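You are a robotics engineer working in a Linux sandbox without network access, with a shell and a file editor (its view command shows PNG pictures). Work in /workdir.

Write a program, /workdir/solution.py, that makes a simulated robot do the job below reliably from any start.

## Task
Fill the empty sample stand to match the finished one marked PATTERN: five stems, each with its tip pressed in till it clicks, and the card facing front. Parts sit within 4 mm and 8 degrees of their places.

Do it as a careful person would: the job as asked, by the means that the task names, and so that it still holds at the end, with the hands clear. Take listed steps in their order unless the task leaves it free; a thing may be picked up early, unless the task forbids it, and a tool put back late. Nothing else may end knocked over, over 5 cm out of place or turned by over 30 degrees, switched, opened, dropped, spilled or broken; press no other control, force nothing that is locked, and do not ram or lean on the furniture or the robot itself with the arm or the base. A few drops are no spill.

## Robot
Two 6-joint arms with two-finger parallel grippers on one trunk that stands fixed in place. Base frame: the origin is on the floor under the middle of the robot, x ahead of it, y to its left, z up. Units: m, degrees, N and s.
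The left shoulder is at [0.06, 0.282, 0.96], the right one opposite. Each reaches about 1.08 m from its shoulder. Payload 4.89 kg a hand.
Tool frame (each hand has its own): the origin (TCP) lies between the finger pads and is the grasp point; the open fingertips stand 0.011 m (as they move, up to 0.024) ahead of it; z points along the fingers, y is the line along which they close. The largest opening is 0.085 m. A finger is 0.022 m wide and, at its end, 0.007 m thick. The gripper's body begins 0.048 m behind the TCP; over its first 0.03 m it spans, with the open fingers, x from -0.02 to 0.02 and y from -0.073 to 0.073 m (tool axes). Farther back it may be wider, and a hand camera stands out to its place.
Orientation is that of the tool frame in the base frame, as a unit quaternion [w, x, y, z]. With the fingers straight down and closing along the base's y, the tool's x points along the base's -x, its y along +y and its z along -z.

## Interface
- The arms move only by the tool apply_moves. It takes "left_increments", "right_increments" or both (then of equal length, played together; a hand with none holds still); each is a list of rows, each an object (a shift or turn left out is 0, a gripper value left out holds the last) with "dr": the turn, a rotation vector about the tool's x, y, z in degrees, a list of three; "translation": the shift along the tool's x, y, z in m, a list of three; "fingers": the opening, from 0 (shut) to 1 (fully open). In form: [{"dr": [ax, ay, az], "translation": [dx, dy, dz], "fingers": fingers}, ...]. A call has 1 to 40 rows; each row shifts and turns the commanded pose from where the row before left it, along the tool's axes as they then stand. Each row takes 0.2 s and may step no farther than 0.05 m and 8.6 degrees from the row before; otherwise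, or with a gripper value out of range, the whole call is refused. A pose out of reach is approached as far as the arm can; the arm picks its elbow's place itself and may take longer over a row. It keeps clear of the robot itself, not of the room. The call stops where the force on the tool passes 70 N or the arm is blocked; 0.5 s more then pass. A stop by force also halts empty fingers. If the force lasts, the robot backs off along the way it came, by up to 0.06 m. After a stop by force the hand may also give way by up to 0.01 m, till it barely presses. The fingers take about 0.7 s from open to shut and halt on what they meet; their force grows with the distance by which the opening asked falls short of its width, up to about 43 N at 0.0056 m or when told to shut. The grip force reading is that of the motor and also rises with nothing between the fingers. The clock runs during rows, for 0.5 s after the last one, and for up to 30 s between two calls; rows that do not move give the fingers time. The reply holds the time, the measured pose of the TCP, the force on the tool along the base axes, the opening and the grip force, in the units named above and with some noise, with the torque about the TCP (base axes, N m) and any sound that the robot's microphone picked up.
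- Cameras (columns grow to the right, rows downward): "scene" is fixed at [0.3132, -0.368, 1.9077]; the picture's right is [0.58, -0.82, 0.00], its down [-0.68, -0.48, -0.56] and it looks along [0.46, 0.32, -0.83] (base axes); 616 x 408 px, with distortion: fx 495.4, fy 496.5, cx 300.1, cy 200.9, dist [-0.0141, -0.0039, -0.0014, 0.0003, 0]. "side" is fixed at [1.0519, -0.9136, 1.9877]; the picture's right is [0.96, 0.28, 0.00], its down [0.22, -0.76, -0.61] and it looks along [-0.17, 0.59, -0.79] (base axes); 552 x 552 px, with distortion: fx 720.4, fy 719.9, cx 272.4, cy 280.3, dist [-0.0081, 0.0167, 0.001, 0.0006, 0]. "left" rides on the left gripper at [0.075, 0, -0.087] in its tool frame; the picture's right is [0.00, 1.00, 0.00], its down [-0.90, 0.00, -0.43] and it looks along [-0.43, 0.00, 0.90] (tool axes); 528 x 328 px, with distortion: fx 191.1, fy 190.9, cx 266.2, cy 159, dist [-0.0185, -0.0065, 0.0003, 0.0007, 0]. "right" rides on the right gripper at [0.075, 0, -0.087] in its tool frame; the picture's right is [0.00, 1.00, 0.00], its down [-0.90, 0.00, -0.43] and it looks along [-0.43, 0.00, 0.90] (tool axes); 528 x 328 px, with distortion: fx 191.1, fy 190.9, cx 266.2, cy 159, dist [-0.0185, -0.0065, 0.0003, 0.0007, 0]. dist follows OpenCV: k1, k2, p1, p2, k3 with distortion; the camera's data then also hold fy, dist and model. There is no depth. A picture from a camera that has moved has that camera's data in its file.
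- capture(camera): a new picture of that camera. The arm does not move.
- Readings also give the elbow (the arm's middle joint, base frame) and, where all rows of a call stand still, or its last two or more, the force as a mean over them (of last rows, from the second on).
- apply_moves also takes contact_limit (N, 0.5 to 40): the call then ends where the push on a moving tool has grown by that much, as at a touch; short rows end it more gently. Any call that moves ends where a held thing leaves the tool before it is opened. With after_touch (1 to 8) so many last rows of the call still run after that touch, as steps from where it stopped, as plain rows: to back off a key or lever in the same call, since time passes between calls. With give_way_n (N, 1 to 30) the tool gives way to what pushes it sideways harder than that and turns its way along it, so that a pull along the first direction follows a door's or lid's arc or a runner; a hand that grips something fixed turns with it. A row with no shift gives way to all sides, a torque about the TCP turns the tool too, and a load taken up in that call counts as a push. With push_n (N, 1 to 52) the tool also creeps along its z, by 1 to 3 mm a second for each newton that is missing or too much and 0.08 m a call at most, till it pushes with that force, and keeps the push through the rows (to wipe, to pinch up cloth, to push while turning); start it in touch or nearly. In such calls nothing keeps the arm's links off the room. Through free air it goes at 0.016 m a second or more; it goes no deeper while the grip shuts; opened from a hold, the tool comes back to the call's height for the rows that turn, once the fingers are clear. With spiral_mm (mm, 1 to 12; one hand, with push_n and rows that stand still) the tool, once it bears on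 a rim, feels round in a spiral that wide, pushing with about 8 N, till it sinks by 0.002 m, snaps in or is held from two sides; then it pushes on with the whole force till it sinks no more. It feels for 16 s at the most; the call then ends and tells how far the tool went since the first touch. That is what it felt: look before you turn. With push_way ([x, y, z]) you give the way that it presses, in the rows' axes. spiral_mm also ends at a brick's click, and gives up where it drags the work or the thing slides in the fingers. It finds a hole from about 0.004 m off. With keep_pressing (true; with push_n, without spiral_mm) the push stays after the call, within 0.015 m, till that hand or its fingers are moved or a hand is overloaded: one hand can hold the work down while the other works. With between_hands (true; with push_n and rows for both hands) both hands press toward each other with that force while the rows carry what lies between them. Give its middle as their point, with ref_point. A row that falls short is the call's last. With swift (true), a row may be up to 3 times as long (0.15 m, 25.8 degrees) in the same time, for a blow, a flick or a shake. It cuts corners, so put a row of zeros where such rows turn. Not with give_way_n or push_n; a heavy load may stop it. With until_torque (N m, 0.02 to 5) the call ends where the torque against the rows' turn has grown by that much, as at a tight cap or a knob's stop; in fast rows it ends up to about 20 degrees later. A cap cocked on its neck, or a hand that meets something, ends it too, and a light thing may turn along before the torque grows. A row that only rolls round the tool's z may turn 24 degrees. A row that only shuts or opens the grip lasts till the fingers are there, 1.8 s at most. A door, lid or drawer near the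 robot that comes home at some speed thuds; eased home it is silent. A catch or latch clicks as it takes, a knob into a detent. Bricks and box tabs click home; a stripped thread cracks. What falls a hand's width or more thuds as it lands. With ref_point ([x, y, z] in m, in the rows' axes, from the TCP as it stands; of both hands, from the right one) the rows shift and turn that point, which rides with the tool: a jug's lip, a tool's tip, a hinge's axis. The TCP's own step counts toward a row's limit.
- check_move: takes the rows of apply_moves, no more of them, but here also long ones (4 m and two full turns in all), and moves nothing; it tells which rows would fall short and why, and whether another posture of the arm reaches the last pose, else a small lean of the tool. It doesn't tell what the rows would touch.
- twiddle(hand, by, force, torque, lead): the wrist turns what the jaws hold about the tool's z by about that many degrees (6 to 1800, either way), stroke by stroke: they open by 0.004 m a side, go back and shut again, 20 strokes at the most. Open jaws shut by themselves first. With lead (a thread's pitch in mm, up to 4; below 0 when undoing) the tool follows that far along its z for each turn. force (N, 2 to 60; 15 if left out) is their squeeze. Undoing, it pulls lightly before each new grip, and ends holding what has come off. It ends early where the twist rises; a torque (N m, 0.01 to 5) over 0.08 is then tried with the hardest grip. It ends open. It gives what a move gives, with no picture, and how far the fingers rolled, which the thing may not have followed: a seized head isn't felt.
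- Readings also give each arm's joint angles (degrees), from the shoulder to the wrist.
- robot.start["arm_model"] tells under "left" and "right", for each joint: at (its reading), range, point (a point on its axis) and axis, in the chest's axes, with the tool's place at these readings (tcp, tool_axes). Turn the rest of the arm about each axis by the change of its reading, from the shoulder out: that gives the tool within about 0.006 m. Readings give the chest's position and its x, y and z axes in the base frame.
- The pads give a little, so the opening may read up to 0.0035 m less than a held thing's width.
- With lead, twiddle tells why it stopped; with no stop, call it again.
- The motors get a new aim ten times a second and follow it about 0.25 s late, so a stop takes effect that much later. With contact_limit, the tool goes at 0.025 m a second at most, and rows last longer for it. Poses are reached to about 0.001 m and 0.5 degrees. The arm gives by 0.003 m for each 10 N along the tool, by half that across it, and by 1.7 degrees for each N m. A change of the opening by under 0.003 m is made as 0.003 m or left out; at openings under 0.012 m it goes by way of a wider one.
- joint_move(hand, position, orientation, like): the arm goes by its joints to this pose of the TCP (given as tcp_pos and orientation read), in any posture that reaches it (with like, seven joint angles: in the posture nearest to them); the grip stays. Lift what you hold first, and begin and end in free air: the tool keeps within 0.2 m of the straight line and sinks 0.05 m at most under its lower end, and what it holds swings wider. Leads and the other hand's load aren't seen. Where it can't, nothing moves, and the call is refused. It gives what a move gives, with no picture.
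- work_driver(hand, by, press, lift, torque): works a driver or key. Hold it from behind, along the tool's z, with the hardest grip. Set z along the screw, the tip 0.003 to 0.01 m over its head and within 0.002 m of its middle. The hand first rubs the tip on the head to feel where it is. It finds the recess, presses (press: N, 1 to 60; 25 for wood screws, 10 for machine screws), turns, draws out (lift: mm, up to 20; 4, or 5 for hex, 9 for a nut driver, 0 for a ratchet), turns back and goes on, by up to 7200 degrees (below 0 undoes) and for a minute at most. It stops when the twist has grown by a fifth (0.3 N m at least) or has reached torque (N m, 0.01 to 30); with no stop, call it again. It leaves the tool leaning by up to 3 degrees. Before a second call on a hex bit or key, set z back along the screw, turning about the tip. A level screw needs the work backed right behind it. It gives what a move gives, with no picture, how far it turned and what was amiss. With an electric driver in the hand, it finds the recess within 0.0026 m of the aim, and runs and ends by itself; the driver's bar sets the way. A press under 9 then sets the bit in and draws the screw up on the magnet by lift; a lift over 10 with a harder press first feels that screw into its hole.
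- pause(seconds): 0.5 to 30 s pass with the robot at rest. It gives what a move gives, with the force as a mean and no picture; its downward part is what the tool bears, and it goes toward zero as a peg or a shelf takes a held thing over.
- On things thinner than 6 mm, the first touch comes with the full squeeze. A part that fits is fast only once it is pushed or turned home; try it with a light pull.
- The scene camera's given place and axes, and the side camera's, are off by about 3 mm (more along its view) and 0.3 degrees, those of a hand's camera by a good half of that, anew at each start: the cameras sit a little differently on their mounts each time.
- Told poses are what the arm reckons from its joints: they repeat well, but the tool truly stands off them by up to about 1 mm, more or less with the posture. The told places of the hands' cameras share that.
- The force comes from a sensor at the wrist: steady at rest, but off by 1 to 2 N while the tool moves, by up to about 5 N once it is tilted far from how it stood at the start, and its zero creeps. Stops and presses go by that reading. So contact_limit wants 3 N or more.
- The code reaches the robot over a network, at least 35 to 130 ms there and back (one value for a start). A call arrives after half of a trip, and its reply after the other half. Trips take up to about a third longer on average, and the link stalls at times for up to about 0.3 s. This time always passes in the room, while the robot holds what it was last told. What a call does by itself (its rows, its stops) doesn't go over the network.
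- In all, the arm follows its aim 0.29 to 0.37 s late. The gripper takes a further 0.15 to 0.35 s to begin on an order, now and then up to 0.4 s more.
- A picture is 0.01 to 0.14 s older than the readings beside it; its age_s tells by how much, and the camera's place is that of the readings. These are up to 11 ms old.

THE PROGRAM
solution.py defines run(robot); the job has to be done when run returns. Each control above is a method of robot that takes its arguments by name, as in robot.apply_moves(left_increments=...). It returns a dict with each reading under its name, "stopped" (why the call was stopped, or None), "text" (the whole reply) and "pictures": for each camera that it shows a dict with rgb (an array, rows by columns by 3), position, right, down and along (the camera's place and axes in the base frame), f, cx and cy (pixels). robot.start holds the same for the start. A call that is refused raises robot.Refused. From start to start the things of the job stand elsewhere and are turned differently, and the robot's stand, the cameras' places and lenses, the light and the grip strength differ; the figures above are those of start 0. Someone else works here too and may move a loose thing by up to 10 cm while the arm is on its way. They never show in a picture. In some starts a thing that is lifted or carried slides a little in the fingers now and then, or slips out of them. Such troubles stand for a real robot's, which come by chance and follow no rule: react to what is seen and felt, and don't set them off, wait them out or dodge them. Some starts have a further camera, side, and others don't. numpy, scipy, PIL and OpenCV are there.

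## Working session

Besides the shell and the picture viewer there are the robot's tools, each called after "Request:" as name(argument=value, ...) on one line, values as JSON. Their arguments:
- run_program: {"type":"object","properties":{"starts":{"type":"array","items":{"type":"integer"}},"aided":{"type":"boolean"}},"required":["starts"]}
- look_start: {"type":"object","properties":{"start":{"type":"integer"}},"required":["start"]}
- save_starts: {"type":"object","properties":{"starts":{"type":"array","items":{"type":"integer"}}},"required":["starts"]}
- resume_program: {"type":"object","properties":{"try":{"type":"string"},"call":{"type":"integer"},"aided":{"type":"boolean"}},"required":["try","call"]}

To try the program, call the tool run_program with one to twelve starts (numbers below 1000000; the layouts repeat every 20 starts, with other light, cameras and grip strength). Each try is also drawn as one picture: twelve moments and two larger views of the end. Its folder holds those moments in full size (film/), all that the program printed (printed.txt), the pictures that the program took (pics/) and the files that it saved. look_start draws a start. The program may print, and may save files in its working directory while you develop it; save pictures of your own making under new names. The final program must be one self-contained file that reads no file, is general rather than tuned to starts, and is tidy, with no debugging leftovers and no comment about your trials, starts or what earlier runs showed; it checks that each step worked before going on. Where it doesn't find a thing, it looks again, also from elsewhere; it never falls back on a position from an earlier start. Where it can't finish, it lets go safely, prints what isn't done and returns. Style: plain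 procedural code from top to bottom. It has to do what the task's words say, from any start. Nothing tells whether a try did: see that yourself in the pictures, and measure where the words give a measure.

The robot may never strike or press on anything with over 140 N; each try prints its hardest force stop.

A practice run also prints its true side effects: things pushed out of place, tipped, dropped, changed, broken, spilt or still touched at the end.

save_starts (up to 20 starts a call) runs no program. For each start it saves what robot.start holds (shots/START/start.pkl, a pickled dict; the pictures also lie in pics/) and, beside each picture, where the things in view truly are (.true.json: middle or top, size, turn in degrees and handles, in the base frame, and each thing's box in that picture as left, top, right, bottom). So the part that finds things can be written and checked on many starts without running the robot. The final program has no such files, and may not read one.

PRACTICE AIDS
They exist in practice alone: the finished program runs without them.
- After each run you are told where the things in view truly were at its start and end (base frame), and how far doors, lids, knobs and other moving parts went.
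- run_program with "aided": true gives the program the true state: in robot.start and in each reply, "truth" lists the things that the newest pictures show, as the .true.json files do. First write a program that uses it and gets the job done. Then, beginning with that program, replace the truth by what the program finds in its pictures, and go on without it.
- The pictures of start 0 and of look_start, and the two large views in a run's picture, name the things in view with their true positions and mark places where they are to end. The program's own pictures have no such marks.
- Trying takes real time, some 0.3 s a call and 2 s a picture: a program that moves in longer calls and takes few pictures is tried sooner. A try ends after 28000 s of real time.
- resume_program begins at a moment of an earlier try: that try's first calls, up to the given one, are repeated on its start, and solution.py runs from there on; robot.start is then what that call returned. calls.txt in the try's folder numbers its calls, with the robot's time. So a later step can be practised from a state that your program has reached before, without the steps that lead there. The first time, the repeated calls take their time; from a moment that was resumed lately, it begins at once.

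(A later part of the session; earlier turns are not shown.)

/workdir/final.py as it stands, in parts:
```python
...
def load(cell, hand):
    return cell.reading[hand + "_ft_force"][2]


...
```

Request:
run_program(starts=[1020,1021,1022,1023,1024,1025,1026,1027,1028,1029])

```text
start 1020: the program ran to its end; ended at 2035 s after 897 calls; force stops 0; side effects: none; picture: runs/047_start1020/film.png
truly, at the start (base frame, m): empty sample stand middle [0.857, -0.108, 0.765], turned -82.0 degrees; header card middle [0.906, -0.38, 0.808], turned -90.0 degrees; pink sample stem middle [0.748, 0.11, 0.784], turned -94.0 degrees; white sample stem middle [0.758, 0.248, 0.784], turned -94.0 degrees; blue sample stem middle [0.744, 0.064, 0.784], turned -94.0 degrees; gold sample stem middle [0.755, 0.202, 0.784], turned -94.0 degrees; green sample stem middle [0.751, 0.156, 0.784], turned -94.0 degrees; mascara brush middle [0.938, -0.151, 0.754], turned 152.0 degrees; silicone tip middle [0.759, -0.403, 0.756], turned -20.0 degrees; large flocked tip middle [0.828, -0.464, 0.775], turned 117.0 degrees; lip brush middle [0.769, -0.099, 0.754], turned -172.0 degrees; stem board middle [0.751, 0.156, 0.756], turned -94.0 degrees; tip board middle [0.866, -0.38, 0.765], turned -90.0 degrees
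truly, at the end (base frame, m): empty sample stand middle [0.858, -0.108, 0.765], turned -83.0 degrees; header card middle [0.88, -0.106, 0.813], turned -83.0 degrees; pink sample stem middle [0.835, -0.027, 0.785], turned -129.0 degrees; white sample stem middle [0.839, -0.068, 0.785], turned -101.0 degrees; blue sample stem middle [0.844, -0.11, 0.785], turned -102.0 degrees; gold sample stem middle [0.85, -0.152, 0.785], turned -102.0 degrees; green sample stem middle [0.855, -0.193, 0.785], turned -103.0 degrees; mascara brush middle [0.835, -0.027, 0.824], turned -153.0 degrees; silicone tip middle [0.839, -0.068, 0.821], turned -119.0 degrees; large flocked tip middle [0.833, -0.466, 0.775], turned 69.0 degrees; steel ball tip middle [0.85, -0.152, 0.819], turned -37.0 degrees; lip brush middle [0.855, -0.193, 0.824], turned 167.0 degrees; tip tray middle [0.795, 0.519, 0.757], turned 0.0 degrees; mobile phone middle [0.8, 0.6, 0.754], turned -87.0 degrees
truly, parts that move: right press trigger slides from 0 (shut) to 3 (open) mm: -0 at the start, -0 to -0 on the way, -0 at the end; staking pin slides from 0 (shut) to 6 (open) mm: -0 at the start, -0 to -0 on the way, -0 at the end
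Setback: the flocked tip sticks in its board
Setback: the flocked tip sticks in its board
Setback: the flocked tip sticks in its board
Setback: the flocked tip sticks in its board
Setback: the flocked tip sticks in its board
Setback: the flocked tip sticks in its board
Setback: the flocked tip sticks in its board
Setback: the flocked tip sticks in its board
Setback: the flocked tip sticks in its board
Not done: flocked tip

start 1021: the program ran to its end; ended at 939 s after 434 calls; force stops 0; side effects: none; picture: runs/047_start1021/film.png
truly, at the start (base frame, m): empty sample stand middle [0.9, -0.026, 0.765], turned -91.0 degrees; header card middle [0.907, -0.28, 0.808], turned -91.0 degrees; pink sample stem middle [0.76, 0.177, 0.784], turned -83.0 degrees; white sample stem middle [0.742, 0.315, 0.784], turned -83.0 degrees; blue sample stem middle [0.765, 0.131, 0.784], turned -83.0 degrees; gold sample stem middle [0.748, 0.269, 0.784], turned -83.0 degrees; green sample stem middle [0.754, 0.223, 0.784], turned -83.0 degrees; silicone tip middle [0.835, -0.456, 0.756], turned -117.0 degrees; large flocked tip middle [0.832, -0.321, 0.774], turned -91.0 degrees; steel ball tip middle [0.832, -0.279, 0.771], turned -91.0 degrees; lip brush middle [0.813, -0.127, 0.754], turned -156.0 degrees; stem board middle [0.754, 0.223, 0.756], turned -83.0 degrees; tip board middle [0.867, -0.28, 0.765], turned -91.0 degrees; pattern stand middle [0.893, 0.244, 0.803], turned -92.0 degrees
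truly, at the end (base frame, m): empty sample stand middle [0.9, -0.026, 0.765], turned -90.0 degrees; header card middle [0.925, -0.027, 0.813], turned -90.0 degrees; pink sample stem middle [0.887, 0.058, 0.785], turned -135.0 degrees; white sample stem middle [0.886, 0.016, 0.785], turned -97.0 degrees; blue sample stem middle [0.886, -0.026, 0.785], turned -82.0 degrees; gold sample stem middle [0.885, -0.068, 0.785], turned -98.0 degrees; green sample stem middle [0.885, -0.11, 0.785], turned -96.0 degrees; mascara brush middle [0.887, 0.058, 0.824], turned 112.0 degrees; silicone tip middle [0.886, 0.016, 0.821], turned -144.0 degrees; large flocked tip middle [0.886, -0.026, 0.822], turned -46.0 degrees; steel ball tip middle [0.885, -0.068, 0.819], turned -46.0 degrees; lip brush middle [0.885, -0.11, 0.824], turned -115.0 degrees; tip tray middle [0.795, 0.619, 0.757], turned 0.0 degrees
truly, parts that move: staking pin slides from 0 (shut) to 6 (open) mm: -0 at the start, -0 to -0 on the way, -0 at the end; right press trigger slides from 0 (shut) to 3 (open) mm: -0 at the start, -0 to -0 on the way, -0 at the end
The stand matches the pattern.

start 1022: the program ran to its end; ended at 742 s after 382 calls; force stops 0; side effects: none; picture: runs/047_start1022/film.png
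truly, at the start (base frame, m): empty sample stand middle [0.699, -0.033, 0.765], turned -85.0 degrees; header card middle [0.706, -0.28, 0.808], turned -90.0 degrees; pink sample stem middle [0.553, 0.172, 0.784], turned -88.0 degrees; white sample stem middle [0.548, 0.311, 0.784], turned -88.0 degrees; blue sample stem middle [0.554, 0.126, 0.784], turned -88.0 degrees; gold sample stem middle [0.549, 0.264, 0.784], turned -88.0 degrees; green sample stem middle [0.551, 0.218, 0.784], turned -88.0 degrees; mascara brush middle [0.517, -0.076, 0.754], turned -149.0 degrees; silicone tip middle [0.631, -0.364, 0.773], turned -90.0 degrees; large flocked tip middle [0.631, -0.322, 0.774], turned -90.0 degrees; steel ball tip middle [0.631, -0.28, 0.771], turned -90.0 degrees; lip brush middle [0.686, -0.463, 0.754], turned -78.0 degrees; pattern stand middle [0.69, 0.247, 0.803], turned -90.0 degrees; applicator wand middle [0.809, 0.436, 0.763], turned 179.0 degrees; applicator wand middle [0.833, 0.438, 0.763], turned -176.0 degrees; applicator wand middle [0.869, 0.413, 0.763], turned -175.0 degrees
truly, at the end (base frame, m): empty sample stand middle [0.701, -0.033, 0.765], turned -86.0 degrees; header card middle [0.723, -0.032, 0.813], turned -86.0 degrees; pink sample stem middle [0.681, 0.05, 0.785], turned -137.0 degrees; white sample stem middle [0.684, 0.007, 0.785], turned -100.0 degrees; blue sample stem middle [0.687, -0.034, 0.785], turned -100.0 degrees; gold sample stem middle [0.69, -0.077, 0.785], turned -98.0 degrees; green sample stem middle [0.693, -0.119, 0.785], turned -99.0 degrees; mascara brush middle [0.681, 0.05, 0.824], turned -112.0 degrees; silicone tip middle [0.684, 0.007, 0.821], turned -41.0 degrees; large flocked tip middle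 [0.687, -0.034, 0.822], turned -41.0 degrees; steel ball tip middle [0.69, -0.076, 0.819], turned -41.0 degrees; lip brush middle [0.693, -0.118, 0.824], turned -117.0 degrees; tip tray middle [0.595, 0.619, 0.757], turned 0.0 degrees; flocked tip middle [0.619, 0.63, 0.757], turned 152.0 degrees; mobile phone middle [0.6, 0.7, 0.754], turned -87.0 degrees; stem board middle [0.551, 0.218, 0.756], turned -88.0 degrees
truly, parts that move: right press trigger slides from 0 (shut) to 3 (open) mm: -0 at the start, -0 to -0 on the way, -0 at the end; staking pin slides from 0 (shut) to 6 (open) mm: -0 at the start, -0 to -0 on the way, -0 at the end
The stand matches the pattern.

start 1023: the program ran to its end; ended at 823 s after 410 calls; force stops 0; side effects: none; picture: runs/047_start1023/film.png
truly, at the start (base frame, m): empty sample stand middle [0.78, 0.044, 0.765], turned -89.0 degrees; header card middle [0.803, -0.208, 0.808], turned -86.0 degrees; pink sample stem middle [0.675, 0.247, 0.784], turned -93.0 degrees; white sample stem middle [0.682, 0.385, 0.784], turned -93.0 degrees; blue sample stem middle [0.672, 0.201, 0.784], turned -93.0 degrees; gold sample stem middle [0.679, 0.339, 0.784], turned -93.0 degrees; green sample stem middle [0.677, 0.293, 0.784], turned -93.0 degrees; mascara brush middle [0.673, -0.395, 0.754], turned -170.0 degrees; silicone tip middle [0.598, -0.371, 0.756], turned -123.0 degrees; large flocked tip middle [0.732, -0.255, 0.774], turned -86.0 degrees; steel ball tip middle [0.729, -0.213, 0.771], turned -86.0 degrees; lip brush middle [0.688, 0.146, 0.754], turned -85.0 degrees; stem board middle [0.677, 0.293, 0.756], turned -93.0 degrees; pattern stand middle [0.795, 0.33, 0.803], turned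 -98.0 degrees; tip board middle [0.764, -0.211, 0.765], turned -86.0 degrees; flocked tip middle [0.687, 0.653, 0.757], turned -111.0 degrees
truly, at the end (base frame, m): empty sample stand middle [0.782, 0.043, 0.765], turned -90.0 degrees; header card middle [0.804, 0.043, 0.813], turned -90.0 degrees; pink sample stem middle [0.768, 0.127, 0.785], turned -135.0 degrees; white sample stem middle [0.768, 0.085, 0.785], turned -106.0 degrees; blue sample stem middle [0.768, 0.043, 0.785], turned -106.0 degrees; gold sample stem middle [0.768, 0.001, 0.785], turned -106.0 degrees; green sample stem middle [0.767, -0.041, 0.785], turned -125.0 degrees; mascara brush middle [0.768, 0.127, 0.824], turned -152.0 degrees; silicone tip middle [0.768, 0.085, 0.821], turned -139.0 degrees; large flocked tip middle [0.768, 0.043, 0.822], turned -39.0 degrees; steel ball tip middle [0.768, 0.001, 0.819], turned -40.0 degrees; lip brush middle [0.767, -0.041, 0.824], turned -112.0 degrees; flocked tip middle [0.687, 0.653, 0.757], turned -111.0 degrees; tip tray middle [0.695, 0.669, 0.757], turned 0.0 degrees; stem board middle [0.677, 0.293, 0.756], turned -93.0 degrees; flocked tip middle [0.738, 0.658, 0.757], turned -75.0 degrees
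truly, parts that move: right press trigger slides from 0 (shut) to 3 (open) mm: -0 at the start, -0 to -0 on the way, -0 at the end; staking pin slides from 0 (shut) to 6 (open) mm: -0 at the start, -0 to -0 on the way, -0 at the end
The stand matches the pattern.

start 1024: the program ran to its end; ended at 948 s after 457 calls; force stops 0; side effects: none; picture: runs/047_start1024/film.png
truly, at the start (base frame, m): empty sample stand middle [0.876, 0.028, 0.765], turned -93.0 degrees; header card middle [0.906, -0.23, 0.808], turned -90.0 degrees; pink sample stem middle [0.771, 0.25, 0.784], turned -91.0 degrees; white sample stem middle [0.774, 0.389, 0.784], turned -91.0 degrees; blue sample stem middle [0.77, 0.204, 0.784], turned -91.0 degrees; gold sample stem middle [0.773, 0.343, 0.784], turned -91.0 degrees; green sample stem middle [0.772, 0.297, 0.784], turned -91.0 degrees; mascara brush middle [0.931, -0.12, 0.754], turned -178.0 degrees; silicone tip middle [0.836, -0.441, 0.756], turned -50.0 degrees; large flocked tip middle [0.831, -0.272, 0.774], turned -90.0 degrees; steel ball tip middle [0.831, -0.23, 0.771], turned -90.0 degrees; lip brush middle [0.723, -0.122, 0.754], turned -159.0 degrees; stem board middle [0.772, 0.297, 0.756], turned -91.0 degrees; tip tray middle [0.795, 0.669, 0.757], turned 0.0 degrees; pattern stand middle [0.9, 0.31, 0.803], turned -93.0 degrees; tip board middle [0.866, -0.23, 0.765], turned -90.0 degrees
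truly, at the end (base frame, m): empty sample stand middle [0.875, 0.028, 0.765], turned -94.0 degrees; header card middle [0.9, 0.025, 0.813], turned -94.0 degrees; pink sample stem middle [0.867, 0.112, 0.785], turned -139.0 degrees; white sample stem middle [0.863, 0.071, 0.785], turned -111.0 degrees; blue sample stem middle [0.86, 0.029, 0.785], turned -110.0 degrees; gold sample stem middle [0.858, -0.014, 0.785], turned -112.0 degrees; green sample stem middle [0.855, -0.055, 0.785], turned -111.0 degrees; mascara brush middle [0.867, 0.112, 0.824], turned 150.0 degrees; silicone tip middle [0.863, 0.071, 0.821], turned -114.0 degrees; large flocked tip middle [0.86, 0.029, 0.822], turned -49.0 degrees; steel ball tip middle [0.858, -0.014, 0.819], turned -49.0 degrees; lip brush middle [0.855, -0.055, 0.824], turned -162.0 degrees
truly, parts that move: staking pin slides from 0 (shut) to 6 (open) mm: -0 at the start, -0 to -0 on the way, -0 at the end; right press trigger slides from 0 (shut) to 3 (open) mm: -0 at the start, -0 to -0 on the way, -0 at the end
The stand matches the pattern.

start 1025: the program ran to its end; ended at 935 s after 469 calls; force stops 0; side effects: none; picture: runs/047_start1025/film.png
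truly, at the start (base frame, m): empty sample stand middle [0.866, -0.124, 0.765], turned -86.0 degrees; header card middle [0.906, -0.38, 0.808], turned -90.0 degrees; pink sample stem middle [0.764, 0.067, 0.784], turned -76.0 degrees; white sample stem middle [0.73, 0.201, 0.784], turned -76.0 degrees; blue sample stem middle [0.775, 0.022, 0.784], turned -76.0 degrees; gold sample stem middle [0.741, 0.157, 0.784], turned -76.0 degrees; green sample stem middle [0.752, 0.112, 0.784], turned -76.0 degrees; mascara brush middle [0.922, -0.56, 0.754], turned -98.0 degrees; silicone tip middle [0.714, -0.433, 0.756], turned 129.0 degrees; large flocked tip middle [0.831, -0.422, 0.774], turned -90.0 degrees; lip brush middle [0.722, -0.32, 0.754], turned 119.0 degrees; stem board middle [0.752, 0.112, 0.756], turned -76.0 degrees
truly, at the end (base frame, m): empty sample stand middle [0.868, -0.126, 0.765], turned -86.0 degrees; header card middle [0.891, -0.123, 0.813], turned -86.0 degrees; pink sample stem middle [0.847, -0.043, 0.785], turned -116.0 degrees; white sample stem middle [0.85, -0.085, 0.785], turned -85.0 degrees; blue sample stem middle [0.854, -0.127, 0.785], turned -25.0 degrees; gold sample stem middle [0.857, -0.169, 0.785], turned -85.0 degrees; green sample stem middle [0.86, -0.211, 0.785], turned -85.0 degrees; mascara brush middle [0.847, -0.043, 0.824], turned -151.0 degrees; silicone tip middle [0.85, -0.085, 0.821], turned -140.0 degrees; large flocked tip middle [0.854, -0.127, 0.822], turned -41.0 degrees; steel ball tip middle [0.857, -0.169, 0.819], turned -40.0 degrees; lip brush middle [0.86, -0.21, 0.824], turned -108.0 degrees; tip tray middle [0.795, 0.519, 0.757], turned 0.0 degrees; mobile phone middle [0.8, 0.6, 0.754],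 turned -87.0 degrees
truly, parts that move: right press trigger slides from 0 (shut) to 3 (open) mm: -0 at the start, -0 to -0 on the way, -0 at the end; staking pin slides from 0 (shut) to 6 (open) mm: -0 at the start, -0 to -0 on the way, -0 at the end; right press air lever turns from 90 (shut) to 0 (open) degrees: 0 at the start, 0 to 0 on the way, 0 at the end
Setback: the card would not go in
The stand matches the pattern.

start 1026: the program ran to its end; ended at 719 s after 362 calls; force stops 0; side effects: none; picture: runs/047_start1026/film.png
truly, at the start (base frame, m): empty sample stand middle [0.862, 0.038, 0.765], turned -97.0 degrees; header card middle [0.906, -0.23, 0.808], turned -90.0 degrees; pink sample stem middle [0.781, 0.249, 0.784], turned -90.0 degrees; white sample stem middle [0.781, 0.387, 0.784], turned -90.0 degrees; blue sample stem middle [0.781, 0.202, 0.784], turned -90.0 degrees; gold sample stem middle [0.781, 0.341, 0.784], turned -90.0 degrees; green sample stem middle [0.781, 0.295, 0.784], turned -90.0 degrees; mascara brush middle [0.749, -0.29, 0.754], turned -149.0 degrees; silicone tip middle [0.831, -0.314, 0.773], turned -90.0 degrees; large flocked tip middle [0.831, -0.272, 0.774], turned -90.0 degrees; steel ball tip middle [0.831, -0.23, 0.771], turned -90.0 degrees; lip brush middle [0.749, -0.139, 0.754], turned 114.0 degrees; stem board middle [0.781, 0.295, 0.756], turned -90.0 degrees; pattern stand middle [0.895, 0.337, 0.803], turned -99.0 degrees; tip board middle [0.866, -0.23, 0.765], turned -90.0 degrees
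truly, at the end (base frame, m): empty sample stand middle [0.862, 0.038, 0.765], turned -97.0 degrees; header card middle [0.884, 0.035, 0.813], turned -97.0 degrees; pink sample stem middle [0.859, 0.124, 0.785], turned -141.0 degrees; white sample stem middle [0.854, 0.082, 0.785], turned -112.0 degrees; blue sample stem middle [0.849, 0.039, 0.785], turned -112.0 degrees; gold sample stem middle [0.843, -0.001, 0.785], turned -112.0 degrees; green sample stem middle [0.839, -0.044, 0.785], turned -112.0 degrees; mascara brush middle [0.859, 0.124, 0.824], turned -119.0 degrees; silicone tip middle [0.854, 0.082, 0.821], turned -53.0 degrees; large flocked tip middle [0.849, 0.04, 0.822], turned -52.0 degrees; steel ball tip middle [0.843, -0.001, 0.819], turned -52.0 degrees; lip brush middle [0.838, -0.044, 0.824], turned -119.0 degrees
truly, parts that move: right press trigger slides from 0 (shut) to 3 (open) mm: -0 at the start, -0 to -0 on the way, -0 at the end; staking pin slides from 0 (shut) to 6 (open) mm: -0 at the start, -0 to -0 on the way, -0 at the end
The stand matches the pattern.

start 1027: the program ran to its end; ended at 795 s after 415 calls; force stops 0; side effects: none; picture: runs/047_start1027/film.png
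truly, at the start (base frame, m): empty sample stand middle [0.662, 0.104, 0.765], turned -90.0 degrees; header card middle [0.706, -0.18, 0.808], turned -90.0 degrees; pink sample stem middle [0.565, 0.296, 0.784], turned -90.0 degrees; white sample stem middle [0.565, 0.435, 0.784], turned -90.0 degrees; blue sample stem middle [0.565, 0.25, 0.784], turned -90.0 degrees; gold sample stem middle [0.565, 0.389, 0.784], turned -90.0 degrees; green sample stem middle [0.565, 0.342, 0.784], turned -90.0 degrees; mascara brush middle [0.607, -0.06, 0.754], turned 154.0 degrees; silicone tip middle [0.706, -0.372, 0.756], turned -125.0 degrees; large flocked tip middle [0.631, -0.222, 0.774], turned -90.0 degrees; steel ball tip middle [0.631, -0.18, 0.771], turned -90.0 degrees; lip brush middle [0.571, -0.291, 0.754], turned -88.0 degrees; stem board middle [0.565, 0.342, 0.756], turned -90.0 degrees; tip board middle [0.666, -0.18, 0.765], turned -90.0 degrees; finished wand middle [0.847, -0.131, 0.763], turned 88.0 degrees; finished wand middle [0.847, -0.164, 0.763], turned 92.0 degrees
truly, at the end (base frame, m): empty sample stand middle [0.662, 0.104, 0.765], turned -90.0 degrees; header card middle [0.686, 0.103, 0.813], turned -90.0 degrees; pink sample stem middle [0.648, 0.188, 0.785], turned -134.0 degrees; white sample stem middle [0.647, 0.146, 0.785], turned -104.0 degrees; blue sample stem middle [0.647, 0.104, 0.785], turned -105.0 degrees; gold sample stem middle [0.648, 0.062, 0.785], turned -105.0 degrees; green sample stem middle [0.648, 0.019, 0.785], turned -104.0 degrees; mascara brush middle [0.648, 0.188, 0.824], turned 157.0 degrees; silicone tip middle [0.647, 0.146, 0.821], turned -152.0 degrees; large flocked tip middle [0.647, 0.104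, 0.822], turned -45.0 degrees; steel ball tip middle [0.648, 0.062, 0.819], turned -45.0 degrees; lip brush middle [0.648, 0.019, 0.824], turned -157.0 degrees; stem board middle [0.565, 0.342, 0.756], turned -90.0 degrees; tip tray middle [0.595, 0.719, 0.757], turned 0.0 degrees; pattern stand middle [0.688, 0.367, 0.803], turned -81.0 degrees; flocked tip middle [0.638, 0.708, 0.757], turned -75.0 degrees
truly, parts that move: right press trigger slides from 0 (shut) to 3 (open) mm: -0 at the start, -0 to -0 on the way, -0 at the end; staking pin slides from 0 (shut) to 6 (open) mm: -0 at the start, -0 to -0 on the way, -0 at the end
Setback: the fingers did not get hold of the lip brush
The stand matches the pattern.

start 1028: the program ran to its end; ended at 866 s after 428 calls; force stops 0; side effects: none; picture: runs/047_start1028/film.png
truly, at the start (base frame, m): empty sample stand middle [0.855, 0.007, 0.765], turned -85.0 degrees; header card middle [0.854, -0.232, 0.808], turned -89.0 degrees; pink sample stem middle [0.717, 0.243, 0.784], turned -91.0 degrees; white sample stem middle [0.718, 0.381, 0.784], turned -91.0 degrees; blue sample stem middle [0.716, 0.197, 0.784], turned -91.0 degrees; gold sample stem middle [0.717, 0.335, 0.784], turned -91.0 degrees; green sample stem middle [0.717, 0.289, 0.784], turned -91.0 degrees; mascara brush middle [0.743, -0.296, 0.754], turned -157.0 degrees; large flocked tip middle [0.78, -0.276, 0.774], turned -89.0 degrees; lip brush middle [0.89, -0.178, 0.754], turned -118.0 degrees; stem board middle [0.717, 0.289, 0.756], turned -91.0 degrees; tip board middle [0.814, -0.233, 0.765], turned -89.0 degrees
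truly, at the end (base frame, m): empty sample stand middle [0.855, 0.006, 0.765], turned -85.0 degrees; header card middle [0.877, 0.007, 0.813], turned -85.0 degrees; pink sample stem middle [0.835, 0.088, 0.785], turned -131.0 degrees; white sample stem middle [0.838, 0.046, 0.785], turned -101.0 degrees; blue sample stem middle [0.841, 0.004, 0.785], turned -101.0 degrees; gold sample stem middle [0.845, -0.038, 0.785], turned -101.0 degrees; green sample stem middle [0.849, -0.079, 0.785], turned -101.0 degrees; mascara brush middle [0.835, 0.088, 0.824], turned 28.0 degrees; silicone tip middle [0.838, 0.046, 0.821], turned -37.0 degrees; large flocked tip middle [0.841, 0.004, 0.822], turned -39.0 degrees; lip brush middle [0.849, -0.079, 0.824], turned 142.0 degrees; flocked tip middle [0.704, 0.657, 0.757], turned -71.0 degrees; flocked tip middle [0.731, 0.673, 0.757], turned -70.0 degrees; stem board middle [0.717, 0.289, 0.756], turned -91.0 degrees; tip tray middle [0.745, 0.669, 0.757], turned 0.0 degrees; flocked tip middle [0.746, 0.688, 0.757], turned 109.0 degrees
truly, parts that move: right press trigger slides from 0 (shut) to 3 (open) mm: -0 at the start, -0 to -0 on the way, -0 at the end; staking pin slides from 0 (shut) to 6 (open) mm: -0 at the start, -0 to -0 on the way, -0 at the end
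The stand matches the pattern.

start 1029: the program ran to its end; ended at 928 s after 445 calls; force stops 0; side effects: none; picture: runs/047_start1029/film.png
truly, at the start (base frame, m): empty sample stand middle [0.763, -0.012, 0.765], turned -83.0 degrees; header card middle [0.806, -0.28, 0.808], turned -90.0 degrees; pink sample stem middle [0.666, 0.195, 0.784], turned -79.0 degrees; white sample stem middle [0.639, 0.331, 0.784], turned -79.0 degrees; blue sample stem middle [0.675, 0.149, 0.784], turned -79.0 degrees; gold sample stem middle [0.648, 0.285, 0.784], turned -79.0 degrees; green sample stem middle [0.657, 0.24, 0.784], turned -79.0 degrees; mascara brush middle [0.655, 0.011, 0.754], turned 132.0 degrees; silicone tip middle [0.694, -0.44, 0.756], turned 35.0 degrees; large flocked tip middle [0.668, -0.385, 0.755], turned -144.0 degrees; steel ball tip middle [0.731, -0.28, 0.771], turned -90.0 degrees; lip brush middle [0.653, -0.317, 0.754], turned -146.0 degrees; stem board middle [0.657, 0.24, 0.756], turned -79.0 degrees; pattern stand middle [0.787, 0.283, 0.803], turned -95.0 degrees; tip board middle [0.766, -0.28, 0.765], turned -90.0 degrees; right press trigger middle [0.898, 0.073, 0.785], slid to -0.0 (shut 0.0, open 0.003)
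truly, at the end (base frame, m): empty sample stand middle [0.764, -0.012, 0.765], turned -83.0 degrees; header card middle [0.786, -0.01, 0.813], turned -83.0 degrees; pink sample stem middle [0.741, 0.07, 0.785], turned -116.0 degrees; white sample stem middle [0.746, 0.028, 0.785], turned -86.0 degrees; blue sample stem middle [0.751, -0.014, 0.785], turned -88.0 degrees; gold sample stem middle [0.756, -0.056, 0.785], turned -84.0 degrees; green sample stem middle [0.761, -0.097, 0.785], turned -85.0 degrees; mascara brush middle [0.741, 0.07, 0.824], turned -154.0 degrees; silicone tip middle [0.746, 0.028, 0.821], turned -114.0 degrees; large flocked tip middle [0.751, -0.014, 0.822], turned -149.0 degrees; steel ball tip middle [0.756, -0.056, 0.819], turned -45.0 degrees; lip brush middle [0.761, -0.097, 0.824], turned -58.0 degrees; tip tray middle [0.695, 0.619, 0.757], turned 0.0 degrees; mobile phone middle [0.7, 0.7, 0.754], turned -87.0 degrees; stem board middle [0.657, 0.24, 0.756], turned -79.0 degrees
truly, parts that move: right press trigger slides from 0 (shut) to 3 (open) mm: -0 at the start, -0 to -0 on the way, -0 at the end; staking pin slides from 0 (shut) to 6 (open) mm: -0 at the start, -0 to -0 on the way, -0 at the end
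Setback: the fingers did not get hold of the lip brush
The stand matches the pattern.
```

```bash
cd /workdir; ls runs/047_start1020/pics | grep png | tr '\n' ' '; grep -n "def plan_pick" -B2 -A70 src/p4.py; sed -n 1,82p src/p3.py
```

```text
000_left.png 000_right.png 000_scene.png 000_side.png 005_left.png 008_left.png 012_right.png 014_right.png 018_left.png 021_left.png 023_left.png 026_left.png 030_right.png 033_right.png 035_right.png 038_right.png 041_right.png 044_right.png 047_right.png 050_right.png 052_right.png 055_right.png 058_right.png 060_right.png 063_right.png 067_left.png 079_left.png 080_right.png 082_left.png 083_right.png 086_left.png 087_right.png 094_left.png 106_left.png 107_right.png 109_left.png 110_right.png 112_left.png 113_right.png 123_left.png 135_left.png 136_right.png 138_left.png 139_right.png 141_left.png 142_right.png 144_left.png 145_right.png 152_left.png 164_left.png 165_right.png 167_left.png 168_right.png 170_left.png 171_right.png 173_left.png 174_right.png 176_left.png 177_right.png 186_left.png 198_left.png 199_right.png 201_left.png 202_right.png 204_left.png 205_right.png 213_right.png 229_right.png 232_right.png 234_right.png 236_right.png 247_right.png 248_left.png 250_right.png 251_left.png 253_right.png 254_left.png 270_right.png 286_right.png 288_right.png 290_right.png 292_right.png 303_right.png 304_left.png 306_right.png 307_left.png 309_right.png 310_left.png 326_right.png 337_left.png 339_left.png 341_left.png 343_left.png 346_right.png 348_right.png 350_right.png 352_right.png 356_left.png 358_left.png 360_left.png 362_left.png 364_left.png 366_left.png 369_left.png 371_left.png 373_left.png 375_left.png 377_left.png 379_left.png 382_right.png 385_right.png 387_right.png 389_right.png 391_right.png 393_right.png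 395_right.png 397_right.png 400_left.png 402_left.png 404_left.png 408_right.png 410_right.png 412_right.png 415_left.png 417_left.png 419_left.png 421_left.png 424_left.png 426_left.png 428_left.png 430_left.png 432_left.png 435_right.png 446_left.png 448_left.png 450_left.png 452_left.png 455_right.png 457_right.png 459_right.png 461_right.png 464_right.png 466_right.png 468_right.png 470_right.png 472_right.png 475_left.png 478_right.png 482_left.png 484_left.png 486_left.png 489_right.png 491_right.png 493_right.png 495_right.png 497_right.png 499_right.png 501_right.png 503_right.png 507_left.png 509_left.png 511_left.png 513_left.png 515_left.png 517_left.png 519_left.png 521_left.png 523_left.png 525_left.png 528_left.png 530_left.png 532_left.png 534_left.png 536_left.png 539_right.png 549_left.png 552_left.png 554_left.png 556_left.png 559_right.png 561_right.png 563_right.png 565_right.png 567_right.png 569_right.png 571_right.png 573_right.png 584_left.png 586_left.png 588_left.png 590_left.png 593_right.png 595_right.png 597_right.png 599_right.png 601_right.png 603_right.png 605_right.png 607_right.png 618_right.png 619_left.png 621_right.png 622_left.png 624_right.png 625_left.png 640_right.png 651_right.png 652_left.png 654_right.png 655_left.png 657_right.png 658_left.png 660_right.png 661_left.png 676_right.png 686_left.png 688_left.png 691_left.png 693_left.png 696_right.png 698_right.png 700_right.png 702_right.png 704_right.png 706_right.png 708_right.png 710_right.png 720_left.png 722_left.png 724_left.png 726_left.png 730_right.png 732_right.png 734_right.png 736_right.png 738_right.png 740_right.png 742_right.png 744_right.png 754_left.png 756_left.png 758_left.png 760_left.png 763_right.png 765_right.png 768_right.png 770_right.png 772_right.png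 774_right.png 776_right.png 778_right.png 788_left.png 790_left.png 792_left.png 794_left.png 797_right.png 799_right.png 801_right.png 803_right.png 805_right.png 808_right.png 810_right.png 812_right.png 822_left.png 824_left.png 826_left.png 828_left.png 831_right.png 833_right.png 835_right.png 837_right.png 839_right.png 841_right.png 843_right.png 846_left.png 848_left.png 851_left.png 853_left.png 856_right.png 858_right.png 860_right.png 862_right.png 864_right.png 874_right.png 875_left.png 877_right.png 878_left.png 880_right.png 881_left.png 885_left.png 889_left.png 891_left.png 893_left.png 895_left.png 899_right.png 901_right.png 903_right.png 905_right.png 908_left.png 910_left.png 912_left.png 914_left.png 917_right.png 919_right.png 921_right.png 923_right.png 926_left.png 928_left.png 930_left.png 932_left.png 935_right.png 937_right.png 939_right.png 941_right.png 944_left.png 947_left.png 949_left.png 951_left.png 954_right.png 956_right.png 958_right.png 960_right.png 205-
206-
207:def plan_pick(cell, name):
208-    """A hand and a grip with which the thing can go straight to its place."""
209-    found = cell.parts.get(name)
210-    if found and middle_of(name, found)[0] > cell.area[1]:
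211-        return None
212-    prisms = obstacles(cell, [name, *riders(cell, name)], floor_for(cell, name, RODS[name].grip) if found else BENCH)
213-    for hand in hands_for(found.foot if found else cell.spots[cell.card_in]):
214-        if name == "card":
215-            grips = card_grips(cell, hand)
216-        elif lies(found):
217-            grips = (lying_grip(cell, name, RODS[name].grip, angle - lean_of(found), skew, least=0.022)
218-                     for skew in (0, 6, -6, 12, -12) for angle in (44, 40, 48, 36, 52))
219-        else:
220-            grips = standing_grips(cell, name, hand)
221-        hopeless = []
222-        for plan in grips:
223-            if any(np.allclose(plan.grip[1], axes) for axes in hopeless):
224-                continue
225-            if clearance(hand, plan.pose, hand_points(plan.width), prisms) < 0.004:
226-                continue
227-            if plan_put(cell, name, hand, plan.grip):
228-                plan.hand = hand
229-                return plan
230-            hopeless.append(plan.grip[1])
231-    return None
232-
233-
234-def plan_rescue(cell, name):
235-    """The handiest grip with which an awkwardly placed part can be moved elsewhere.
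236-
237-    Tight grips are not risked near the card while it waits in its board; after each miss the choice varies."""
238-    part = RODS[name]
239-    near_card = np.hypot(*(cell.parts[name].foot - holes(cell, "tip board", BOARD_SLOT))[:2]) < 0.15
240-    least = 0.002 if near_card and cell.card_in == "tip board" else -0.002
241-    around = functools.cache(lambda height: obstacles(cell, [name, *riders(cell, name)], floor_for(cell, name, height)))
242-    heights = [(part.grip, 0), (part.grip - 0.007, 0.3), (part.grip + 0.006, 0.4)] + [(0.01, 0.2)] * (name in STEMS)
243-    options = [(cost + abs(tilt) / 50 + abs(skew) / 40, height, tilt, skew, 0) for height, cost in heights
244-               for tilt in span(45, 15) for skew in span(45, 15)]
245-    options += [(cost + 0.5 + abs(skew) / 40, height, 0, skew, slide) for height, cost in heights
246-                for skew in span(15, 15) for slide in (-0.008, 0.008)]
247-    options += [(1.5 + abs(skew) / 100 + 40 * abs(slide), part.length / 2, 0, 90 + skew, slide)
248-                for skew in span(30, 10) for slide in span(0.0075, 0.0025)]
249-    options += [(2 + abs(tilt) / 60 + abs(skew) / 100, part.length / 2, tilt, 90 + skew, 0.003)
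250-                for skew in span(15, 15) for tilt in (-30, -15, 15, 30)]
251-    best, merit, random = None, -np.inf, np.random.default_rng(len(cell.misses))
252-    for hand, flip, (cost, height, tilt, skew, slide) in itertools.product(SIDE, (1, -1), options):
253-        cost += 0.2 * hands_for(cell.parts[name].foot).index(hand) + random.uniform(0, 0.2 * len(cell.misses))
254-        if 2 - cost > merit:
255-            plan = lying_grip(cell, name, height, tilt, skew, flip, slide)
256-            room = clearance(hand, plan.pose, hand_points(plan.width), around(height))
257-            if room > least and 400 * min(room, 0.005) - cost > merit:
258-                best, merit = plan, 400 * min(room, 0.005) - cost
259-                best.hand, best.handy = hand, room > 0.002 and not plan.endwise
260-    return best
261-
262-
263-def in_the_way(cell, name):
264-    """The fewest stems that have to leave the stand before a part among them can be taken."""
265-    middle = middle_of(name, cell.parts[name])
266-    near = sorted((stem for stem in STEMS if at_goal(cell, stem)),
267-                  key=lambda stem: np.linalg.norm(cell.parts[stem].foot - middle))
268-    plans = [plan_rescue(imagined(cell, [part for stem in near[:count] for part in partners(cell, stem)]), name)
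269-             for count in range(4)]
270-    costs = [count + 2.5 * (not plan.handy) if plan else np.inf for count, plan in enumerate(plans)]
271-    return near[:np.argmin(costs)]
272-
273-
274-def plan_lay(cell, upright):
275-    """The hand's pose that puts the held part on a free patch of the bench, and that patch.
276-
277-    Unless it is to stand upright it is laid as flat as may be, and if possible so that it can go
# ---------------------------------------------------------------- the things on the bench
# Colours are relative to the bench's top; sizes are in mm.

BLACK, YELLOW, MAROON = (0.22, 0.22, 0.22), (1.0, 0.82, 0.25), (0.6, 0.28, 0.38)
CREAM, GREY, WHITE = (1.09, 1.08, 0.98), (0.72, 0.74, 0.76), (0.85, 0.83, 0.77)
PINK, BLUE, GOLD, GREEN = (0.8, 0.47, 0.53), (0.22, 0.37, 0.58), (0.68, 0.52, 0.2), (0.26, 0.48, 0.3)
RED, BROWN, BRASS = (0.62, 0.16, 0.15), (0.4, 0.26, 0.18), (0.53, 0.43, 0.19)
STEEL, FLOCK, SOOT = (0.5, 0.51, 0.51), (0.72, 0.72, 0.69), (0.11, 0.11, 0.11)


def rod(grip, lie, *pieces):
    """A round part made of pieces (colour, (height, radius), ...), measured from its foot.

    grip is the height at which it is held, lie the angle of its axis when it lies on its side."""
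    rings = np.array([(h / 1000, np.interp(h, *np.transpose(profile)) / 1000, *colour)
                      for colour, *profile in pieces
                      for h in np.arange(profile[0][0] + 0.75, profile[-1][0], 1.5)])
    heights, radii = rings[:, 0], rings[:, 1]
    return SimpleNamespace(bodies=[lathe(*profile) for _, *profile in pieces], heights=heights, radii=radii,
                           colours=rings[:, 2:], length=pieces[-1][-1][0] / 1000, grip=grip / 1000, lie=lie,
                           rest=max(radii * np.sin(np.radians(lie)) - heights * np.cos(np.radians(lie))))


SHANK = (WHITE, (0, 1.0), (0.8, 1.5), (6, 1.5))
STEMS = {name + " stem": rod(44, 92, (colour, (0, 9), (19, 9)), (colour, (19, 3.2), (54, 3.2)))
         for name, colour in dict(pink=PINK, white=WHITE, blue=BLUE, gold=GOLD, green=GREEN).items()}
TIPS = {
    "lip brush": rod(16, 87, SHANK, (BRASS, (6, 3.5), (19, 3.7)),
                     (BROWN, (19, 3.7), (23, 4.5), (27, 4.2), (31, 2.8), (36, 0.4))),
    "mascara brush": rod(18, 94, SHANK, (SOOT, (6, 3), (11, 3)), (SOOT, (11, 4.5), (36, 3))),
    "silicone tip": rod(14, 104, SHANK, (RED, (6, 3), (9, 5.2), (12, 6), (17, 5.7), (24, 3.4), (31, 0.5))),
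    "flocked tip": rod(20, 91, SHANK, (FLOCK, (6, 3), (18, 4.8), (22, 4.8), (27, 3.8), (31, 2), (32, 0.8))),
    "steel ball tip": rod(20, 77, SHANK, (STEEL, (6, 3), (14, 3)),
                          (STEEL, *[(20 - 6 * np.cos(a), 6 * np.sin(a)) for a in np.linspace(0.1, 3.1, 12)])),
}
RODS = {**STEMS, **TIPS}

SOCKETS = block([-14], np.arange(2, -3, -1) * 42, [8])
STEM_HOLES = block([0], np.arange(2, -3, -1) * 46, [7])
TIP_HOLES = block([-35], np.arange(2, -3, -1) * 42, [8])
TIP_SEAT, PROUD = 0.048 * UP, 0.004 * UP
STAND_SLOT, BOARD_SLOT = np.array([0.022, 0, 0.019]), np.array([0.04, 0, 0.014])

CARD = block((-1, -0.9), span(95, 9.5), (0, 88))
LEANING_CARD = np.vstack([CARD, block((-5, 6), (-96, 96), [89])])
SHAPES = {"card": [CARD], **{name: part.bodies for name, part in RODS.items()}}
LABEL = block((-72, -36), (-60, 60), [0])
MAT = (0.93, 0.93, 0.93)
STAND_BOXES = [((-35, 35), (-110, 110), 19.5), ((14, 30), (-101.5, 101.5), 31)]
BOXES = {"pattern": STAND_BOXES, "stand": STAND_BOXES, "stem board": [((-25, 25), (-115, 115), 12)],
         "tip board": [((-55, 55), (-110, 110), 14), ((32, 48), (-101.5, 101.5), 30)]}


def rim(x, y, z):
    """Points round the front and the ends of a rectangle."""
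    return np.vstack([block([-x], span(y, 4), [z]), block(span(x, 4), (-y, y), [z])])


# Each look is a list of (colours, tint tolerance, weight, points of one height).
VIVID = [PINK, BLUE, GOLD, GREEN]
CARD_BAND = [MAROON, (0.58, 0.44, 0.49), (0.78, 0.6, 0.66)]
CARD_FACE = [(0.7, 0.62, 0.65), (1.0, 0.91, 0.93)]
LOOKS = {
    "pattern": [([BLACK], 0.12, 1, block(span(28, 4), span(104, 4), [19])),
                ([YELLOW], 0.12, 2, block(span(8, 4) - 53, span(32, 4), [0])),
                ([BLACK], 0.12, -1, rim(45, 122, 10))],
    "stand": [([BLACK], 0.12, 1, block(span(32, 4), span(108, 4), [12])),
              ([BLACK], 0.12, -1, rim(46, 122, 0))],
    "tip board": [(CARD_BAND, 0.02, 1, block(span(4, 4) + 40, span(92, 4), [93])),
                  (CARD_BAND, 0.02, -1, block(span(4, 4) + 40, (-114, -110, -106, 106, 110, 114), [93])),
                  (CARD_FACE, 0.012, 1, block([40], span(92, 4), [45])),
                  (CARD_FACE, 0.012, -1, block(span(8, 4) + 16, span(92, 4), [14])),
                  ([GREY], 0.02, 0.5, block(span(40, 4) - 10, span(104, 4), [14])),
                  ([GREY], 0.02, -0.5, rim(68, 126, 0))],
    "stem board": [([CREAM], 0.015, 1, block((-21, -17, 17, 21), span(112, 4), [12])),
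                   ([CREAM], 0.015, -1, rim(36, 126, 6)),
                   (VIVID, 0.05, 1, block(span(4, 4), np.add.outer(span(92, 46), span(4, 4)).ravel(), [22])),
                   (VIVID, 0.05, -1, block((-18, 0, 18), span(92, 46)[1:] - 23, [22]))],
}


# ---------------------------------------------------------------- finding the stands and boards
```

View /workdir/runs/047_start1020/film.png

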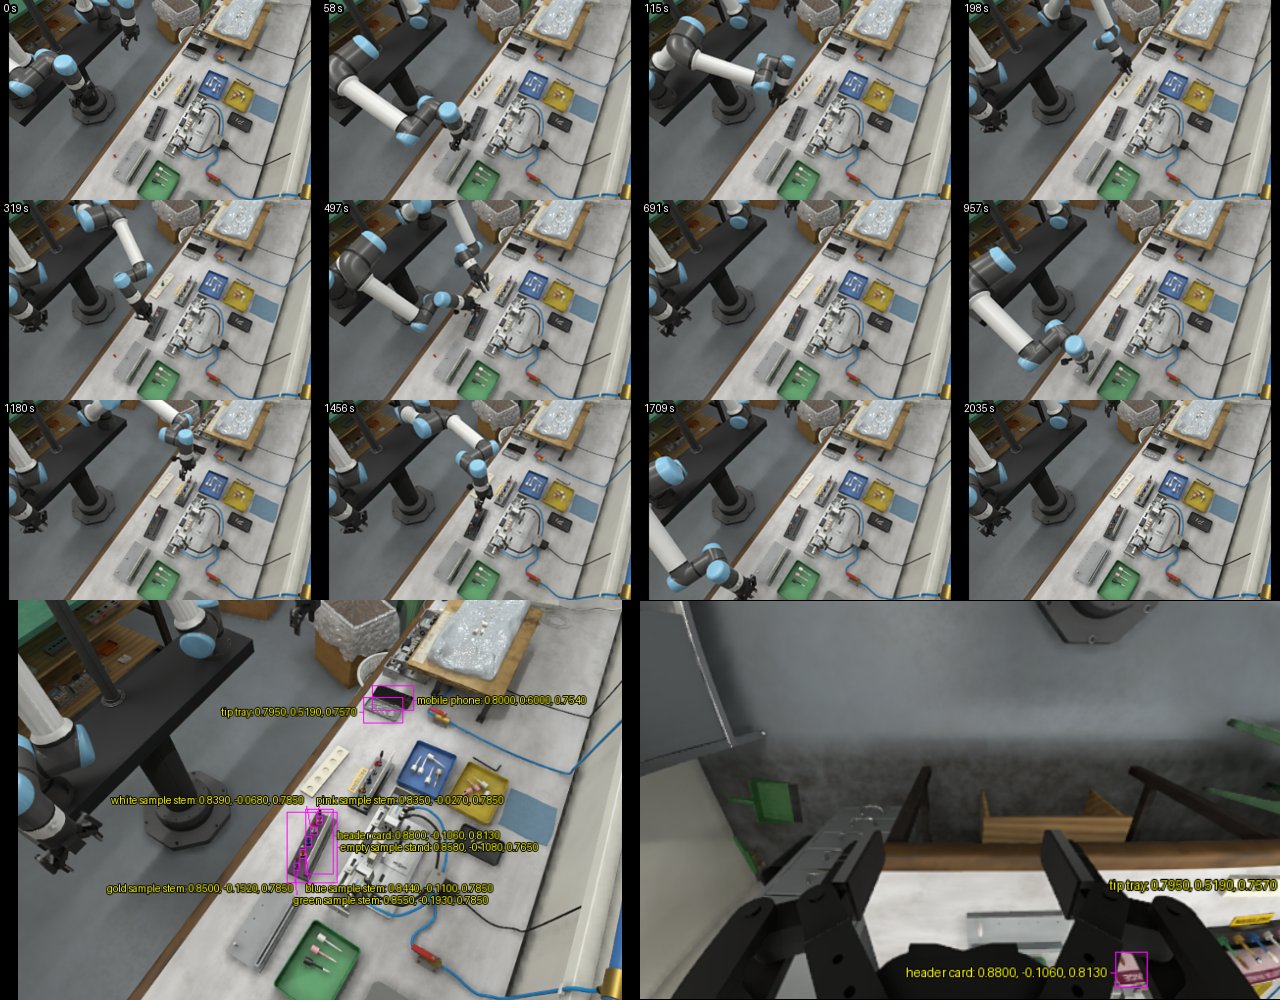

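```bash
cd /workdir; cat > m2.py <<'E'
import cv2,glob,json,sys,numpy as np,os
ims=[]
for n in sys.argv[1:]:
    f=f'runs/047_start1020/pics/{n}.png'; j=json.load(open(f[:-3]+'json')); im=cv2.imread(f)
    d=np.array([0.831,-0.464,0.772])-j['position']; u=j['cx']+j['f']*d@j['right']/(d@j['along']); v=j['cy']+j['f']*d@j['down']/(d@j['along'])
    im=cv2.getRectSubPix(im,(80,80),(float(u),float(v)))[::-1,::-1]; im=cv2.resize(im,None,fx=4,fy=4,interpolation=cv2.INTER_CUBIC)
    cv2.putText(im,n,(4,20),0,0.7,(0,255,255),2); ims.append(im)
ims+= [ims[0]*0]*(-len(ims)%4)
cv2.imwrite('v/a.png',np.vstack([np.hstack(ims[i:i+4]) for i in range(0,len(ims),4)]))
E
python3 m2.py 035_right 038_right 326_right 350_right 352_right 435_right 539_right 567_right 569_right 571_right 573_right 676_right; for d in runs/*_start{0,100,120,140,160,180,220,240,260,280}; do [ -f $d/notes.txt ] && { echo $d; grep -A5 "pick flocked" $d/notes.txt | cut -c1-100 | tr '\n' '|' | cut -c1-400; echo; }; done; cat shots/0/*scene*.true.json | python3 -c "
import json,sys
for t in json.load(sys.stdin)['things']:
    if 'flocked' in t['name'] or 'steel' in t['name']: print(t)"; grep -n "def standing_grips" -A22 src/p4.py
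```

```text
runs/020_start120
320 pick flocked tip right False -0.669|321 width 0.010|326 goal flocked tip 0.001 0.190 [0.719 -0.134 0.075] [0.068 -0.065 -0.000] [0.232 0.109 0.257]|326 SETBACK the place for the flocked tip is no longer where it was|326 END real 304.1 cpu 35.0 sim 659.6|

runs/028_start140
274 pick flocked tip right False 0.744|275 width 10.2|276 lift 0.200|278 HEARD thud|278 SETBACK the flocked tip slipped out of the fingers|296 spot pattern [0.916 0.187 1.1] 2.0 0.585|--|601 pick flocked tip left False -0.114|602 width 21.1|603 lift -0.100|612 inspect [0.757 -0.230 0.750] [[flo 0.659]]|614 fits [[flo 0.416 0.736] [flo 0.372 0.693]] flocked tip [0.763 -0.234 0.753] [0.763 0.050 -0.

runs/030_start160
358 pick flocked tip right False 0.044|359 width 9.9|360 lift -0.700|361 INJECT flocked tip|362 SETBACK the flocked tip slipped out of the fingers|380 spot pattern [0.915 0.186 1.3] 2.0 0.650|--|391 pick flocked tip right False 0.107|392 width 9.7|393 lift -0.100|394 INJECT flocked tip|395 SETBACK the flocked tip slipped out of the fingers|413 spot pattern [0.915 0.186 1.2] 2.0 0.648|--|512 pick f

runs/031_start180
269 pick flocked tip right False 0.744|270 width 9.7|271 lift -2.6|273 SETBACK the flocked tip sticks in its board|291 found pattern [0.911 0.182 0.000] 2.0|291 spot pattern [0.915 0.185 1.3] 0 0.718|--|370 pick flocked tip right False -0.056|371 width 9.7|372 lift -1.4|374 SETBACK the flocked tip slipped out of the fingers|392 found pattern [0.911 0.189 0.000] 2.0|392 spot pattern [0.915 0.186 1.

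runs/036_start240
276 pick flocked tip right False 0.044|277 width 9.5|278 lift -0.100 9.5|279 lift -0.200 9.5|280 lift -0.600 9.5|284 goal flocked tip 0.442 0.628 [0.314 0.360 0.206] [-0.170 -0.120 -0.000] [-0.850 -0.214 -0.768]|

runs/038_start260
326 pick flocked tip right False 0.444|327 width 9.6|328 lift -3.2 9.6|330 SETBACK the flocked tip sticks in its board|348 found pattern [0.911 0.191 0.000] 1.9|348 spot pattern [0.915 0.187 1.2] 0 0.743|--|379 pick flocked tip right False 0.144|380 width 9.2|381 lift -0.900 9.2|382 lift -0.700 9.2|383 lift -0.700 9.2|383 level 55.0|

runs/042_start280
275 pick flocked tip right False -0.656|276 width 9.7|277 lift -0.300 9.7|278 lift -0.400 9.7|279 lift -0.800 9.7|279 level [33 38 53 53 53 37 37 37 29 29 29 38 67 90 107 107]|

99:def standing_grips(cell, name, hand):
100-    """Slanting grips, as deep as the room over the ground allows."""
101-    found, part = cell.parts[name], RODS[name]
102-    centre, lean = found.foot + part.grip * found.axis, turn(swing(UP, found.axis))
103-    room = centre[2] - floor_for(cell, name, part.grip) - 0.0015
104-    for tilt in (40, 45, 34, 50, 25) if name in TIPS else (38, 45, 30, 52, 20, 10):
105-        sin, cos = np.sin(np.radians(tilt)), np.cos(np.radians(tilt))
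106-        deep = np.clip((room - 0.011 * sin) / cos, 0.004, 0.007)
107-        between_pads = [max(0.011 - (room - deep * cos) / sin, -0.002), 0, 0.024 - deep]
108-        for azimuth in -SIDE[hand] * np.array([0, 15, -15, 30, -30, 45, -45, 60, -60, 80, -80]):
109-            axes = lean @ tool(azimuth, tilt)
110-            pose = centre - axes @ between_pads, axes
111-            yield gripping(pose, compose(inverse(pose), (found.foot, lean @ turn(UP, azimuth))), 0.024)
112-
113-
114-def lying_grip(cell, name, height, tilt, skew, flip=1, slide=0.0, least=0.0):
115-    """A grip at a height along a part, with the corners of the pads right under it.
116-
117-    A part that is taken a little askew turns square as the fingers shut; one taken by its ends does not."""
118-    found, part = cell.parts[name], RODS[name]
119-    azimuth, endwise = bearing(found.axis) + 90 - 90 * flip, abs(skew) > 50
120-    axes = tool(azimuth + skew, flip * tilt)
121-    x, y, _ = (np.outer(part.heights - height, found.axis * [1, 1, 0]) @ tool(azimuth + skew, 0)).Tcat: 'shots/0/*scene*.true.json': No such file or directory
Traceback (most recent call last):
  File "<string>", line 3, in <module>
    for t in json.load(sys.stdin)['things']:
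             ~~~~~~~~~^^^^^^^^^^^
json.decoder.JSONDecodeError: Expecting value: line 1 column 1 (char 0)
```

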